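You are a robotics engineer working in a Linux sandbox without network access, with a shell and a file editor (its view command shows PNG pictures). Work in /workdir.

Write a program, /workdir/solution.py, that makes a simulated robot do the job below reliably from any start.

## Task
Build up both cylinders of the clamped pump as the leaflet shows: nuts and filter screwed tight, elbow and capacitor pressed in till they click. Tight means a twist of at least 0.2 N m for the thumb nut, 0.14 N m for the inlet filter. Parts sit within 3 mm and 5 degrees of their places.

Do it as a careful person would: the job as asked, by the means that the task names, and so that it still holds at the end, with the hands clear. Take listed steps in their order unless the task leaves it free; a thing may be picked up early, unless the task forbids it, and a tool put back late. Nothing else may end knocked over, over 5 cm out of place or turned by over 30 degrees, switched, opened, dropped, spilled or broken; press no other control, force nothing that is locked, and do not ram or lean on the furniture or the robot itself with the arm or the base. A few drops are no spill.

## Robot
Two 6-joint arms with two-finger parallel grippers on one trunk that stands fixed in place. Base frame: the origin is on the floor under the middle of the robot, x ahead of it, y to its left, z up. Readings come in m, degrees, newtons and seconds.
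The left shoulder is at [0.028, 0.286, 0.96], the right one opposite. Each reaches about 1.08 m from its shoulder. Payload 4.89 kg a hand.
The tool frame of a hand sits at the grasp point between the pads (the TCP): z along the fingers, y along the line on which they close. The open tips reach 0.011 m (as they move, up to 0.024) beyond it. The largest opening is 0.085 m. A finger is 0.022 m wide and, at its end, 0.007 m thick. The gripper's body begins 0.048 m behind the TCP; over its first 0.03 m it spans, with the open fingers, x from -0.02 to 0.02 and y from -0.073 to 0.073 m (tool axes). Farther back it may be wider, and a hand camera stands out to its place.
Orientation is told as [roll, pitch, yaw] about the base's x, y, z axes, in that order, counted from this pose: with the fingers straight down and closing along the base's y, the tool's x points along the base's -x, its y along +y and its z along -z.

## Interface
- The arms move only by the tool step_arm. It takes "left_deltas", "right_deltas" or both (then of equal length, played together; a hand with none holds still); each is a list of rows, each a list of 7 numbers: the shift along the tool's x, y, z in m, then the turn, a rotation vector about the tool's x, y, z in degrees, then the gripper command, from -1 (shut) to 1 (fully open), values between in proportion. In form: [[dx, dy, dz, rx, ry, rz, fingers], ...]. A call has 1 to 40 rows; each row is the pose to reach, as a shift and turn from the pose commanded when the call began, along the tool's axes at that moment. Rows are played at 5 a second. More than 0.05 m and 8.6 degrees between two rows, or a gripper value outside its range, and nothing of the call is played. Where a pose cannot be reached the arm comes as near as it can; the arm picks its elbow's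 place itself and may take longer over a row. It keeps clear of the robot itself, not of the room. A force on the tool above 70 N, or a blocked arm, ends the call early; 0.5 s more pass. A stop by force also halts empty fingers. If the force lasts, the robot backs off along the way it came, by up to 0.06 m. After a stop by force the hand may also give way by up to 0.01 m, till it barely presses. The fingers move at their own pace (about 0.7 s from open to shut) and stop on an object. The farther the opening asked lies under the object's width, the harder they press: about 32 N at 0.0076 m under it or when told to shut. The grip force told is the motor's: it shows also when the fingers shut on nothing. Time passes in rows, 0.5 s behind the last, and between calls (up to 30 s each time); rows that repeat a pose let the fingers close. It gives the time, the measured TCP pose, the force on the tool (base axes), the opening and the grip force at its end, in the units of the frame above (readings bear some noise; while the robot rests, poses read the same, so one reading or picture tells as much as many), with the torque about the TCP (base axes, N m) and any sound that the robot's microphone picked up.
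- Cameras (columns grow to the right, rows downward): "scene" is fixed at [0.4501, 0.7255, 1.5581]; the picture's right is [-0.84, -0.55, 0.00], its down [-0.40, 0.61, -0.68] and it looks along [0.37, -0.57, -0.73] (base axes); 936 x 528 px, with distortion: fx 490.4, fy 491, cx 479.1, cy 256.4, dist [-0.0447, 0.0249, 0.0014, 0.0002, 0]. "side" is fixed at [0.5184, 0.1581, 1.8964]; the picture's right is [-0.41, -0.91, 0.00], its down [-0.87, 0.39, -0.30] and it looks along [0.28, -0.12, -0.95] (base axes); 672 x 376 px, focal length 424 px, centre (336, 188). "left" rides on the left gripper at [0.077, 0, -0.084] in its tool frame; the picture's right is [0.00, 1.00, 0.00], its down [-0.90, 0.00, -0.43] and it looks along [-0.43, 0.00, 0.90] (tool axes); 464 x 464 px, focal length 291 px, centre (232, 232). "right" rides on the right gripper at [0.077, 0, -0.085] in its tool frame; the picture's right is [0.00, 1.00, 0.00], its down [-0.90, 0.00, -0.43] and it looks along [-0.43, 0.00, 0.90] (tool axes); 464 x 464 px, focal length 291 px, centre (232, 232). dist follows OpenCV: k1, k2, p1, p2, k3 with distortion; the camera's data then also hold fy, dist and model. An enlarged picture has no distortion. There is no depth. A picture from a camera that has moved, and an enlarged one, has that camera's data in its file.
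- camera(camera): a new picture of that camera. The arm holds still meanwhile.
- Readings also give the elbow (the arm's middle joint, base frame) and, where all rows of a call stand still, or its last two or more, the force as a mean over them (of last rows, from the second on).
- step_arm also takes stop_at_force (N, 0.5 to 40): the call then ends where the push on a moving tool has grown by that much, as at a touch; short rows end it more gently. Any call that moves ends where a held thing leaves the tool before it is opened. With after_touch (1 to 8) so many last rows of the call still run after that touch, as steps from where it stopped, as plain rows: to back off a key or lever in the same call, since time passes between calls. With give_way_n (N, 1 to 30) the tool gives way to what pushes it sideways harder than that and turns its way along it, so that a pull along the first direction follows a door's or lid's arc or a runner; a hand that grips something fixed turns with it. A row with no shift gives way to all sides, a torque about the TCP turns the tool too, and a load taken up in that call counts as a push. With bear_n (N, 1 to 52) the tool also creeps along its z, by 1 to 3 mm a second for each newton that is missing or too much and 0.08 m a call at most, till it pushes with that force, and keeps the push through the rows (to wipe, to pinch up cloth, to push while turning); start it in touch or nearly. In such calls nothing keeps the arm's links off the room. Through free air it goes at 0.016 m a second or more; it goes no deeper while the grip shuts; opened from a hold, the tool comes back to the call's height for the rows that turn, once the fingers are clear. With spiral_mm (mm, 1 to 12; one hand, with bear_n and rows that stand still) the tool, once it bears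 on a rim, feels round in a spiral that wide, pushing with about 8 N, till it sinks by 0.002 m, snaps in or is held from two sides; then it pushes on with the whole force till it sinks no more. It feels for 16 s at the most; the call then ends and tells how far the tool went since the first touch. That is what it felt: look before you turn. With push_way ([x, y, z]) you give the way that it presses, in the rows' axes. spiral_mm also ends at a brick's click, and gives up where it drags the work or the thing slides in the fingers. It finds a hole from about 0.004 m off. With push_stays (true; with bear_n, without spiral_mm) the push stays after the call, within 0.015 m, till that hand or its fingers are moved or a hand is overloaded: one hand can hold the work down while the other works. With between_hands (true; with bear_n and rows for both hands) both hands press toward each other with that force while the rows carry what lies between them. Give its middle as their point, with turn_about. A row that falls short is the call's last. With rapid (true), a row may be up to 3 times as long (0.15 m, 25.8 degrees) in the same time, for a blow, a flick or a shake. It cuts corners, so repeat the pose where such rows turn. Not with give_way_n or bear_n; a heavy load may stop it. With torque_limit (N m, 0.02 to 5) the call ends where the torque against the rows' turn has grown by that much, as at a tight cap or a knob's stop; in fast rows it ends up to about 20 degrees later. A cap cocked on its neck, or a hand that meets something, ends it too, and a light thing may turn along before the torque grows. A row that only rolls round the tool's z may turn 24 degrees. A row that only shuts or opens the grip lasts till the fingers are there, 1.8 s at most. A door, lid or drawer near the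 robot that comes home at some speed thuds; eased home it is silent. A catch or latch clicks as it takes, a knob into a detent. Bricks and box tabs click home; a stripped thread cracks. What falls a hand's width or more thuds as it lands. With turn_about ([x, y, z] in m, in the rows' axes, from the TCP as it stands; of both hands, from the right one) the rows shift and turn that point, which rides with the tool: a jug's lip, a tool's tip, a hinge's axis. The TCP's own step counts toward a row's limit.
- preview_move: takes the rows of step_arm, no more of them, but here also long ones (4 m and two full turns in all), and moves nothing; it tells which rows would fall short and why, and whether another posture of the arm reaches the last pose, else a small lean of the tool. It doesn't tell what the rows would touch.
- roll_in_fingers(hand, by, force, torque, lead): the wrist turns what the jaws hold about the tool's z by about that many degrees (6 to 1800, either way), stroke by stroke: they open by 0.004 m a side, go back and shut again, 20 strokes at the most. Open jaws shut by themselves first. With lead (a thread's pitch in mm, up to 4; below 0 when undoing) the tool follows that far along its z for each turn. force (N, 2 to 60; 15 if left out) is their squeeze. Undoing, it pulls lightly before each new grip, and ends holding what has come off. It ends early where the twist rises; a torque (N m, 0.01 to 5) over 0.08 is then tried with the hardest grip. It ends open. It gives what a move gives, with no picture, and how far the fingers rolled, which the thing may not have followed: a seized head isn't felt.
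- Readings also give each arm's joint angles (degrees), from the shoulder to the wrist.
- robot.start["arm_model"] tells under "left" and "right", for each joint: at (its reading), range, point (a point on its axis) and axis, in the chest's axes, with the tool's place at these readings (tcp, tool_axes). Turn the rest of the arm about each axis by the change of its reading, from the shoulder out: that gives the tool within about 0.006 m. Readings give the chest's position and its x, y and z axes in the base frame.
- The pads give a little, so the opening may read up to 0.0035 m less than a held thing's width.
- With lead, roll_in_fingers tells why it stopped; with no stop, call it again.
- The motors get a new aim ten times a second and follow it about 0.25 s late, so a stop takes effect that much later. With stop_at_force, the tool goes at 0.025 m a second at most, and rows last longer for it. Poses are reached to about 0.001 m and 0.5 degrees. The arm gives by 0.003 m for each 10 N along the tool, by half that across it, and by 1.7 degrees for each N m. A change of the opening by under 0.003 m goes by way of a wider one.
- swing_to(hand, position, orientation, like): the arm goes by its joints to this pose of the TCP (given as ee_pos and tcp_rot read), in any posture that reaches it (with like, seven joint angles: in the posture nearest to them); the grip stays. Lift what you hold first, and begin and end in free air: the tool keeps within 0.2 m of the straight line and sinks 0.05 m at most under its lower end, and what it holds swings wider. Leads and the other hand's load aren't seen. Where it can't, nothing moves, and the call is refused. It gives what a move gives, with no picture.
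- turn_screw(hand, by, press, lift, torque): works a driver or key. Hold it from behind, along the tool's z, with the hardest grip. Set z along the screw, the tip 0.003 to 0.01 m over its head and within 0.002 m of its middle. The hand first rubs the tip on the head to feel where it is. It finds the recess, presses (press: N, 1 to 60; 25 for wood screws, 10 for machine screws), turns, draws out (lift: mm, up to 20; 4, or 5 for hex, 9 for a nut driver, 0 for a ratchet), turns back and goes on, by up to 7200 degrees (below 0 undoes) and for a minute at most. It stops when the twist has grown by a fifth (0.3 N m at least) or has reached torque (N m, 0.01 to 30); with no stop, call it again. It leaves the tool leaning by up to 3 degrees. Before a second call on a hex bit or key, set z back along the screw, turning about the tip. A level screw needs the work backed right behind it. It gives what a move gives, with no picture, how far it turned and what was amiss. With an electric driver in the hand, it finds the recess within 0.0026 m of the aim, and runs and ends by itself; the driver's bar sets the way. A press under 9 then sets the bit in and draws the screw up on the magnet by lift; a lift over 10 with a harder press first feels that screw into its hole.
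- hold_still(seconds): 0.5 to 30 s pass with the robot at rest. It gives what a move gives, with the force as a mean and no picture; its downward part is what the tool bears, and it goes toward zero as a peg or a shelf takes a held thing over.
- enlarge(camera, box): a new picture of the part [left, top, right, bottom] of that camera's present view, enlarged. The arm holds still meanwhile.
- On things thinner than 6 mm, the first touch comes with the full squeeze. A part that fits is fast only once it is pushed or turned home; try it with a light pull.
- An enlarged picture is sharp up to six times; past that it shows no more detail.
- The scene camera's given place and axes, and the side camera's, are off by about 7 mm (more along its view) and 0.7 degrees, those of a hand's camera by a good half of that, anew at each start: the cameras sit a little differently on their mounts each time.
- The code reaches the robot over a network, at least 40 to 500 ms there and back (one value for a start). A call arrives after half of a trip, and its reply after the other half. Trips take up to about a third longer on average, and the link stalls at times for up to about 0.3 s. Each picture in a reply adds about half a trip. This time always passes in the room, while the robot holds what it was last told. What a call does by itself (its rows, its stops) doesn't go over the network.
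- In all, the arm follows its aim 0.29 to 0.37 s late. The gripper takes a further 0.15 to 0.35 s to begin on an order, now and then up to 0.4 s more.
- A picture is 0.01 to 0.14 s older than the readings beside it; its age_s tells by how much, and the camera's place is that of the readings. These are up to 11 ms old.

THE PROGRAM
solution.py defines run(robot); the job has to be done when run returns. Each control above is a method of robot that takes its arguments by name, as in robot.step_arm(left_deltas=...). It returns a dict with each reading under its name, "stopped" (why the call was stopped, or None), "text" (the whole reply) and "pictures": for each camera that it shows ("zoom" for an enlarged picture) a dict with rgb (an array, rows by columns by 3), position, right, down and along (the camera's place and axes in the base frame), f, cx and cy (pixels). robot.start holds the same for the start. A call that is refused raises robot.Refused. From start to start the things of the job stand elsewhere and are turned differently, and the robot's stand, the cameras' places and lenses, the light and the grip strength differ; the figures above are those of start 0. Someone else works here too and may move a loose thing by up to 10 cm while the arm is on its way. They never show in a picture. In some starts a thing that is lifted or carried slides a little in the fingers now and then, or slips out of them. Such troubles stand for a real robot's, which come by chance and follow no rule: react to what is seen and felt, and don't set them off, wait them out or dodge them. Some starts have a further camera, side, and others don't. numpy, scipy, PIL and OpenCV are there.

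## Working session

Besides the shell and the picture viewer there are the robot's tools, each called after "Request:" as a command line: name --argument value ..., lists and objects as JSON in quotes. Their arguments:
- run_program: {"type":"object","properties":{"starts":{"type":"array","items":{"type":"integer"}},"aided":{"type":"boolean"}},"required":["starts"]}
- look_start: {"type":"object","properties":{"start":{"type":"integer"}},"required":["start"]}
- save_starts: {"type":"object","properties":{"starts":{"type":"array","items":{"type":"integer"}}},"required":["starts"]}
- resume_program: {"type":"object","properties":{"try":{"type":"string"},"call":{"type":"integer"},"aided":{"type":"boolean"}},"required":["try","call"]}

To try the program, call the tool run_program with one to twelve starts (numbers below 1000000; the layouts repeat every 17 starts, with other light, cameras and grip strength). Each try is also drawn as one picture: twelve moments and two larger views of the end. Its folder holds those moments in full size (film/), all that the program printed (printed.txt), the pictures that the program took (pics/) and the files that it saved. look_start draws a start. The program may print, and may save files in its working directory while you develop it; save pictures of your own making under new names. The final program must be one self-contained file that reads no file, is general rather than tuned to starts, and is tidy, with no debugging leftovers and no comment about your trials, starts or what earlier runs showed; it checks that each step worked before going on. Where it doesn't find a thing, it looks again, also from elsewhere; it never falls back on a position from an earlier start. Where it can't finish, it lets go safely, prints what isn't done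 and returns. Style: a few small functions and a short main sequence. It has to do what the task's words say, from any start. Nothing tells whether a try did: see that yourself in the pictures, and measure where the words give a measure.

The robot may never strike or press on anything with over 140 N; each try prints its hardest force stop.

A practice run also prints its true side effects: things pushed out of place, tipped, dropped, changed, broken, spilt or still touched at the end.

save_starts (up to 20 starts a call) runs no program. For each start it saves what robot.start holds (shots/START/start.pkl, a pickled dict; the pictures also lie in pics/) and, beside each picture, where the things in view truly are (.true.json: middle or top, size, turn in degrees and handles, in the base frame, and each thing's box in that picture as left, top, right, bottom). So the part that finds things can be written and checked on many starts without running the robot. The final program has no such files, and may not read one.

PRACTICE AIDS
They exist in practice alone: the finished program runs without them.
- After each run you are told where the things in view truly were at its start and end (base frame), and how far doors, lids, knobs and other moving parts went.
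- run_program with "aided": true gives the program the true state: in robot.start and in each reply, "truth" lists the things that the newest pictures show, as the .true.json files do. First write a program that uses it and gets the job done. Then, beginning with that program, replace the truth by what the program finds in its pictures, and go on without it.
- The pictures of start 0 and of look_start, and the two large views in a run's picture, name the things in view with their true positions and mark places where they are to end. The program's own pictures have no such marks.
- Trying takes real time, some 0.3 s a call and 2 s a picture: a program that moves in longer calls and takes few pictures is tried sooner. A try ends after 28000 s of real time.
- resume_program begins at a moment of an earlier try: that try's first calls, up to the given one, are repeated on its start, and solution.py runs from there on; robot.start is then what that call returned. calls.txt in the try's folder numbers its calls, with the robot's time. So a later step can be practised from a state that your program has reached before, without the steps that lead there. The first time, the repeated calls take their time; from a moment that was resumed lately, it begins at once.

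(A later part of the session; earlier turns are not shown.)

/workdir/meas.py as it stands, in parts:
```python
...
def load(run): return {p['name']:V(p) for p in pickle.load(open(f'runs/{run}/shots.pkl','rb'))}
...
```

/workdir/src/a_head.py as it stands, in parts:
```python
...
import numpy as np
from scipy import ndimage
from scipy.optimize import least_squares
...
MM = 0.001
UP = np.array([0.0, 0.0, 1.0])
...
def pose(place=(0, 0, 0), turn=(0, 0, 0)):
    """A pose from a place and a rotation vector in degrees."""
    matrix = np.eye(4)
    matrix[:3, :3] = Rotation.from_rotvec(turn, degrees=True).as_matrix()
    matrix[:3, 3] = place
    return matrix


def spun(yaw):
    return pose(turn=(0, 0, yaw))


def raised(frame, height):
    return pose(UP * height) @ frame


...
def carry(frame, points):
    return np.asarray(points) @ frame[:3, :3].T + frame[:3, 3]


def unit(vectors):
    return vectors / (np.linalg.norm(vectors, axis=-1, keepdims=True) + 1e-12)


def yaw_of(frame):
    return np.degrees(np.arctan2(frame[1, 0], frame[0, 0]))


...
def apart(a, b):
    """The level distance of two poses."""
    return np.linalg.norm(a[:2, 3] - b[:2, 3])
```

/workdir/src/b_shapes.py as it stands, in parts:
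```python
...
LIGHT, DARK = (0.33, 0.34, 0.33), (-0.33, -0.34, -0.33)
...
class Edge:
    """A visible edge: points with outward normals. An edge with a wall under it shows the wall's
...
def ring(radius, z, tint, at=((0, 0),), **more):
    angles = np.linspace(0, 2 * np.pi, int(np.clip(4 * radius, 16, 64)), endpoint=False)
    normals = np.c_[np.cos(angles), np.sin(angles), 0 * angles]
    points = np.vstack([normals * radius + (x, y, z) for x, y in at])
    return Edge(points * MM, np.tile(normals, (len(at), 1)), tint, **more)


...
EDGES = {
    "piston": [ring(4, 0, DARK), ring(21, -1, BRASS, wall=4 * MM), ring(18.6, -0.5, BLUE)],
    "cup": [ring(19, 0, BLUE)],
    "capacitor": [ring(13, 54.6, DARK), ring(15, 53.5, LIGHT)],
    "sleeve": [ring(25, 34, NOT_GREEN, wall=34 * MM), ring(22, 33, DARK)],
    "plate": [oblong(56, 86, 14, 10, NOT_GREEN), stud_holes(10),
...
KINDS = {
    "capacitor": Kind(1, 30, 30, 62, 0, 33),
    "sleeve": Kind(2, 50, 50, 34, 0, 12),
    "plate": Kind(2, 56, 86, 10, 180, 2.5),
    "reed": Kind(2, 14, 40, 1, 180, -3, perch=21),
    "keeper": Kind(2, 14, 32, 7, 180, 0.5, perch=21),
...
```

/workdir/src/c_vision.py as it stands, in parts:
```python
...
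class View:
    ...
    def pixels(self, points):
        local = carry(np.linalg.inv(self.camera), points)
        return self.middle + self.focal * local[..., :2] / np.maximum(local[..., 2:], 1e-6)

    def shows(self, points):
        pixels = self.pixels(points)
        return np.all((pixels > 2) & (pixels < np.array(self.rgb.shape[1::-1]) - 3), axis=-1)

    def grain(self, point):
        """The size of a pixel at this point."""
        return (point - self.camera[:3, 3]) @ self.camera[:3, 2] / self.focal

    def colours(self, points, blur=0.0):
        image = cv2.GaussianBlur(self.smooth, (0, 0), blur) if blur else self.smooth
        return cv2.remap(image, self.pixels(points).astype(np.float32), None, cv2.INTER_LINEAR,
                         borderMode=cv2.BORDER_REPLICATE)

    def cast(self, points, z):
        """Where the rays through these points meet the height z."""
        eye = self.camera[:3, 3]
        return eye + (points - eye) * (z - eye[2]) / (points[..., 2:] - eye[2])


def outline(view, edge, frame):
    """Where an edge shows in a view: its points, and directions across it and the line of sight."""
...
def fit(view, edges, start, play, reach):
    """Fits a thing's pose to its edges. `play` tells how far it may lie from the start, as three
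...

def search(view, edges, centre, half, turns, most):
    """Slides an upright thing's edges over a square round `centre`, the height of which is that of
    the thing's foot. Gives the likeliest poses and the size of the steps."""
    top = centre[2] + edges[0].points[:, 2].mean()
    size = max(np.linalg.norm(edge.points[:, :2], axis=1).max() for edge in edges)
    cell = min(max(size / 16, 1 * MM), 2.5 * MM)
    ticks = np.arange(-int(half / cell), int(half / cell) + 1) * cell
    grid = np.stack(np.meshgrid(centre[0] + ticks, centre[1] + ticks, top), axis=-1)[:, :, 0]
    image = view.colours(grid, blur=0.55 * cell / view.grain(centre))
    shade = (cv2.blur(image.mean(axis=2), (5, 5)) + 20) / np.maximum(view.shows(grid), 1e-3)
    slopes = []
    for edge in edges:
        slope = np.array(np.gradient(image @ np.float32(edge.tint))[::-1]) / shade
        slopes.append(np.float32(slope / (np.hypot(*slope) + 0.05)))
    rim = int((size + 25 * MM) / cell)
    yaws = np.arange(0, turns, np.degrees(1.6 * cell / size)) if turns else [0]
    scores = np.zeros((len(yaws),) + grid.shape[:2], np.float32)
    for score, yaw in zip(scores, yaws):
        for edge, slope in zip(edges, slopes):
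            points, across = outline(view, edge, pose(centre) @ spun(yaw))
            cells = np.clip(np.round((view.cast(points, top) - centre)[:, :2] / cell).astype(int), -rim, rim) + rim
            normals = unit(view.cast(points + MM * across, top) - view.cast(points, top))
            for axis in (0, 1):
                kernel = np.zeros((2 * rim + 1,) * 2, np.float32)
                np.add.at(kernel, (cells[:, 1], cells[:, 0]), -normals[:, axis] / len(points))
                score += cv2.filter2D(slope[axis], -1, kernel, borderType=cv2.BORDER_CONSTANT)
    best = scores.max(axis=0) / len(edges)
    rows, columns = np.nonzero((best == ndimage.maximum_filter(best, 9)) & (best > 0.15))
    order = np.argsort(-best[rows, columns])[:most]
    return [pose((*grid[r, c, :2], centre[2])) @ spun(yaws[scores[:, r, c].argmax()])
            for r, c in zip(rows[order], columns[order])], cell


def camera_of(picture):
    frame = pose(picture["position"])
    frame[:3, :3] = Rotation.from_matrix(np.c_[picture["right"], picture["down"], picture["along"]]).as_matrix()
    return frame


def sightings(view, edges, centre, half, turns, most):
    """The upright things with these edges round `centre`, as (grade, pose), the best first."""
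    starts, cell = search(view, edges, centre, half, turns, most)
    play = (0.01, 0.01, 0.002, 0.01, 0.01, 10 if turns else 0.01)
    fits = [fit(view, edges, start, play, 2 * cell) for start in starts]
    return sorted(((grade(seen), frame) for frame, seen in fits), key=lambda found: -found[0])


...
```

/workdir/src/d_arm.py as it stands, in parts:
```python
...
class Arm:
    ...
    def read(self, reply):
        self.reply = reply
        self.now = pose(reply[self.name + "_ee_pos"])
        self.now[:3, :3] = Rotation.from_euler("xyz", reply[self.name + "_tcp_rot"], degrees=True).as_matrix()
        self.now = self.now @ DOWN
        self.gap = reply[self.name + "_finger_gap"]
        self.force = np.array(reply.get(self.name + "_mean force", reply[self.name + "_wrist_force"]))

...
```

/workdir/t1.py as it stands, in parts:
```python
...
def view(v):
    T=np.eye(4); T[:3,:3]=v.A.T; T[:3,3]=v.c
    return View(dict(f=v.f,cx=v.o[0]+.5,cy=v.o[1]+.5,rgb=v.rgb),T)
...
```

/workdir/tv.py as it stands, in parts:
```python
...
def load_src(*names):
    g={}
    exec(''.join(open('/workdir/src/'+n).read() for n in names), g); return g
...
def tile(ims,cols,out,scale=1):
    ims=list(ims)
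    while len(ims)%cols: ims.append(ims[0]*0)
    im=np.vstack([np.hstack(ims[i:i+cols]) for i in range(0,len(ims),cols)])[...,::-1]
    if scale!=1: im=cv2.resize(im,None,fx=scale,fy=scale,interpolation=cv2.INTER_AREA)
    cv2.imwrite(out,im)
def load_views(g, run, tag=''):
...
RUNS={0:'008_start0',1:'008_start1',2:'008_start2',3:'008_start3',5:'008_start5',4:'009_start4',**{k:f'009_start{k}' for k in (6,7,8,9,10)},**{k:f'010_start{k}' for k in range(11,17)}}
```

View /workdir/tmp/s14.png

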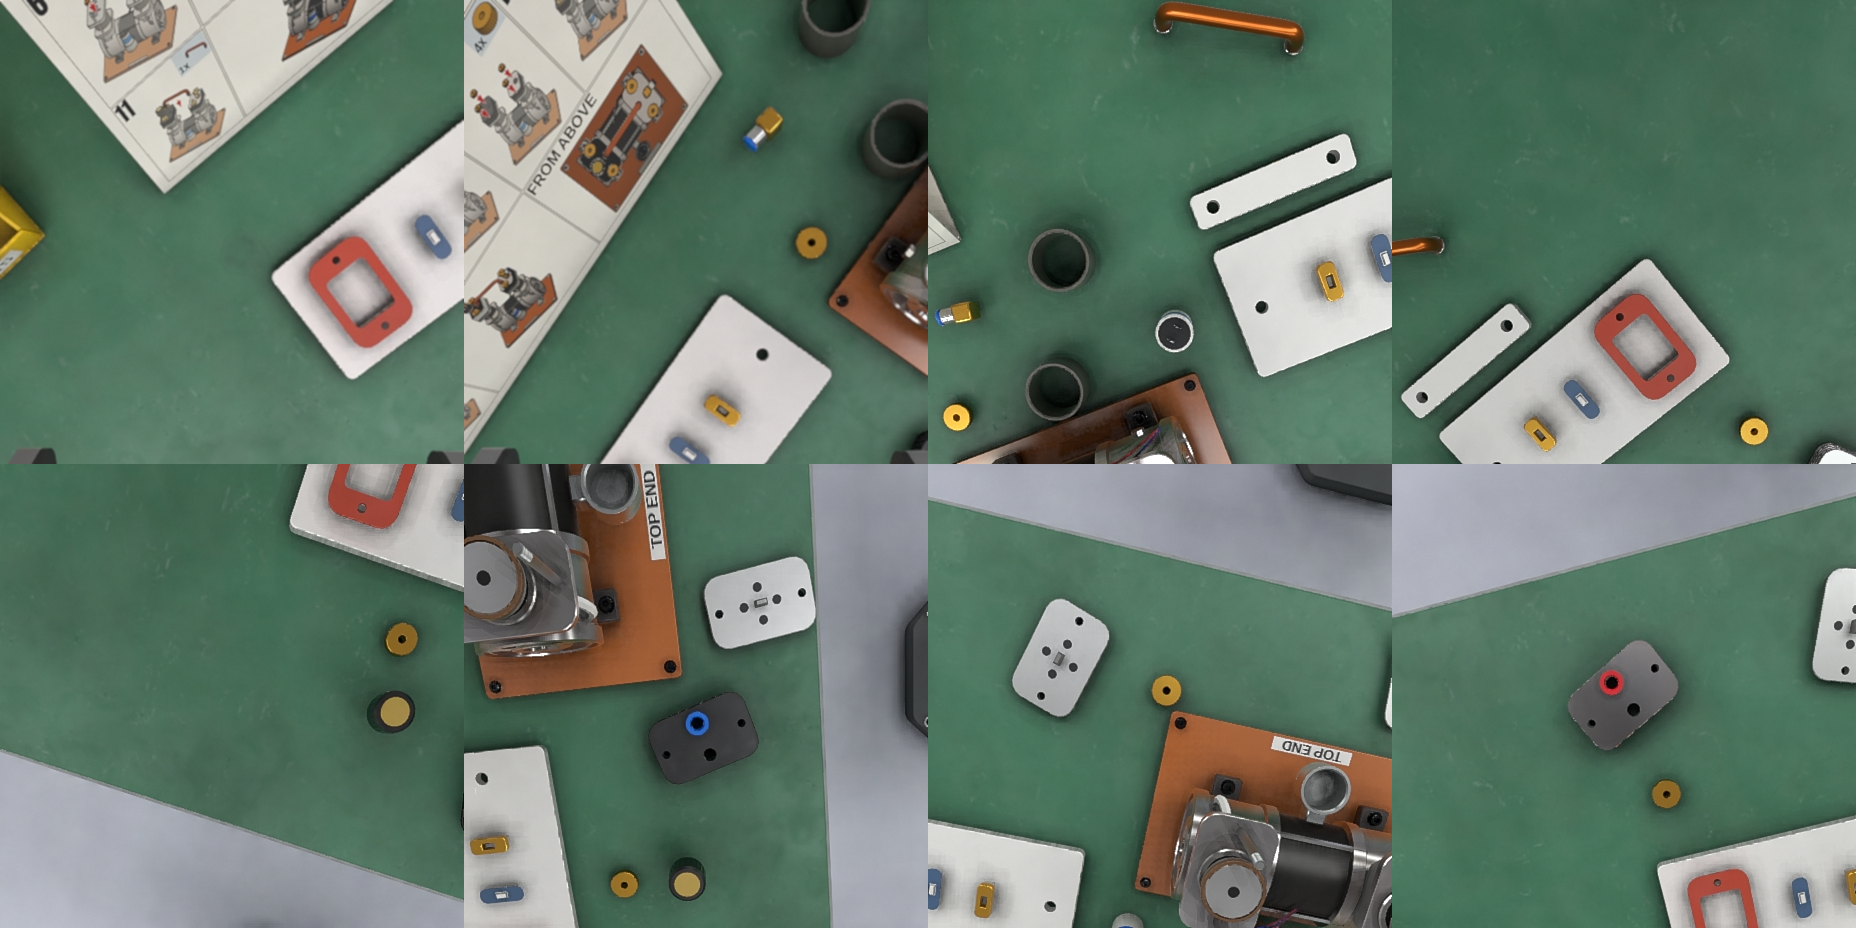

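View /workdir/tmp/s6.png

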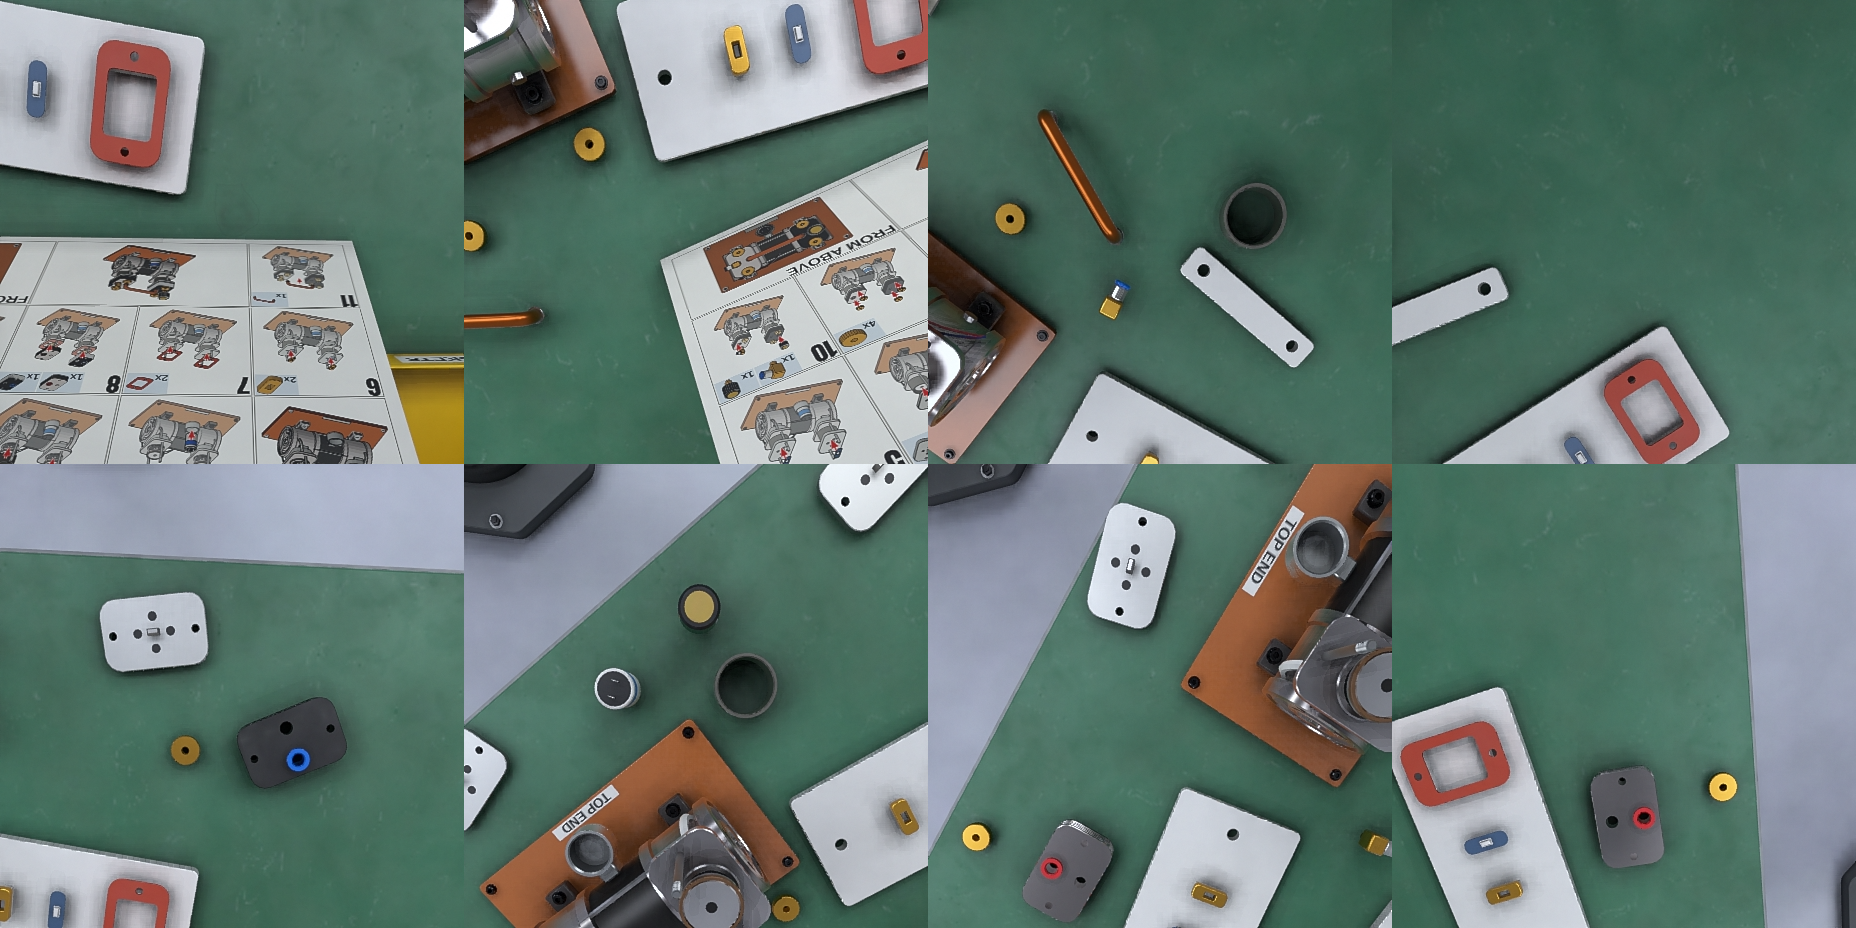

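```bash
cd /workdir && cat > t3.py <<'E'
from tv import *
import json, glob, sys, os
os.environ['OMP_NUM_THREADS']='1'
cv2.setNumThreads(1)
g=load_src('a_head.py','b_shapes.py','c_vision.py')
globals().update({k:v for k,v in g.items() if not k.startswith('__')})
def one(s):
    vs=load_views(g,RUNS[s],'survey'); out=[]; T={}
    for k,v in enumerate(vs):
        c=v.info['centre']
        for name,kind in KINDS.items():
            t=time.time()
            for mark,fr in sightings(v,EDGES[name],c+UP*kind.perch*MM,0.25,kind.turns,kind.count+1):
                out.append((name,k,mark,fr))
            T[name]=T.get(name,0)+time.time()-t
    return s,out,T
if __name__=='__main__':
    from multiprocessing import Pool
    R={}
    with Pool(2) as p:
        for s,out,T in p.imap(one,range(17)):
            R[s]=out
            if s<2: print({k:round(v,1) for k,v in T.items()})
    pickle.dump(R,open('tmp/det.pkl','wb'))
    for name,kind in KINDS.items():
        line=[]
        for s in R:
            c=sorted([o for o in R[s] if o[0]==name],key=lambda o:-o[2]); kept=[]
            for o in c:
                if all(apart(o[3],q[3])>0.02 for q in kept): kept.append(o)
            line.append('%d/%d'%(100*kept[kind.count-1][2],100*kept[kind.count][2]))
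        print(name,' '.join(line))
E
OMP_NUM_THREADS=1 OPENBLAS_NUM_THREADS=1 timeout 570 python t3.py
```

```text
(no output)
```

```bash
cd /workdir && cat > t4.py <<'E'
from t3 import *
import cProfile
vs=load_views(g,RUNS[0],'survey'); v=vs[3]; c=v.info['centre']
for name,kind in KINDS.items():
    t=time.time(); st,cell=search(v,EDGES[name],c+UP*kind.perch*MM,0.25,kind.turns,3); t1=time.time()
    fit(v,EDGES[name],st[0] if st else pose(c),(0.01,0.01,0.002,0.01,0.01,10),2*cell)
    print(name,round(t1-t,2),round(time.time()-t1,3),cell,flush=True)
E
OMP_NUM_THREADS=1 OPENBLAS_NUM_THREADS=1 timeout 300 python t4.py; nproc; uptime
```

```text
capacitor 0.32 0.031 0.001
sleeve 0.16 0.034 0.0015625
plate 1.08 0.038 0.0025
reed 3.56 0.035 0.00125
keeper 4.85 0.02 0.0010210228432684352
gasket 0.81 0.033 0.0025
inlet head 2.83 0.056 0.0025
outlet head 3.43 0.046 0.0025
nut 0.27 0.032 0.001
elbow 5.96 0.04 0.001375
filter 0.33 0.041 0.0010000000000000002
pipe 1.51 0.036 0.0025
2
 16:19:01 up 59 min,  0 users,  load average: 1.56, 1.68, 1.02
```

```bash
cd /workdir && python - <<'E'
s=open('src/c_vision.py').read()
s=s.replace("    cell = min(max(size / 16, 1 * MM), 2.5 * MM)\n","    cell = max(size / 14, half / 130, 1 * MM)\n")
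s=s.replace("    starts, cell = search(view, edges, centre, half, turns, most)","    starts, cell = search(view, edges[:2], centre, half, turns, most)")
open('src/c_vision.py','w').write(s)
s=open('t3.py').read().replace("0.25,kind.turns","0.24,kind.turns")
open('t3.py','w').write(s)
E
time OMP_NUM_THREADS=1 OPENBLAS_NUM_THREADS=1 timeout 570 python -u t3.py
```

```text
{'capacitor': 1.3, 'sleeve': 1.7, 'plate': 4.5, 'reed': 12.0, 'keeper': 8.1, 'gasket': 4.1, 'inlet head': 7.4, 'outlet head': 7.3, 'nut': 2.3, 'elbow': 23.8, 'filter': 1.3, 'pipe': 3.7}
{'capacitor': 1.3, 'sleeve': 1.6, 'plate': 4.6, 'reed': 12.0, 'keeper': 8.4, 'gasket': 4.3, 'inlet head': 7.8, 'outlet head': 7.6, 'nut': 2.3, 'elbow': 24.8, 'filter': 1.4, 'pipe': 4.0}
real	9m30.023s
user	0m0.936s
sys	0m0.230s
```

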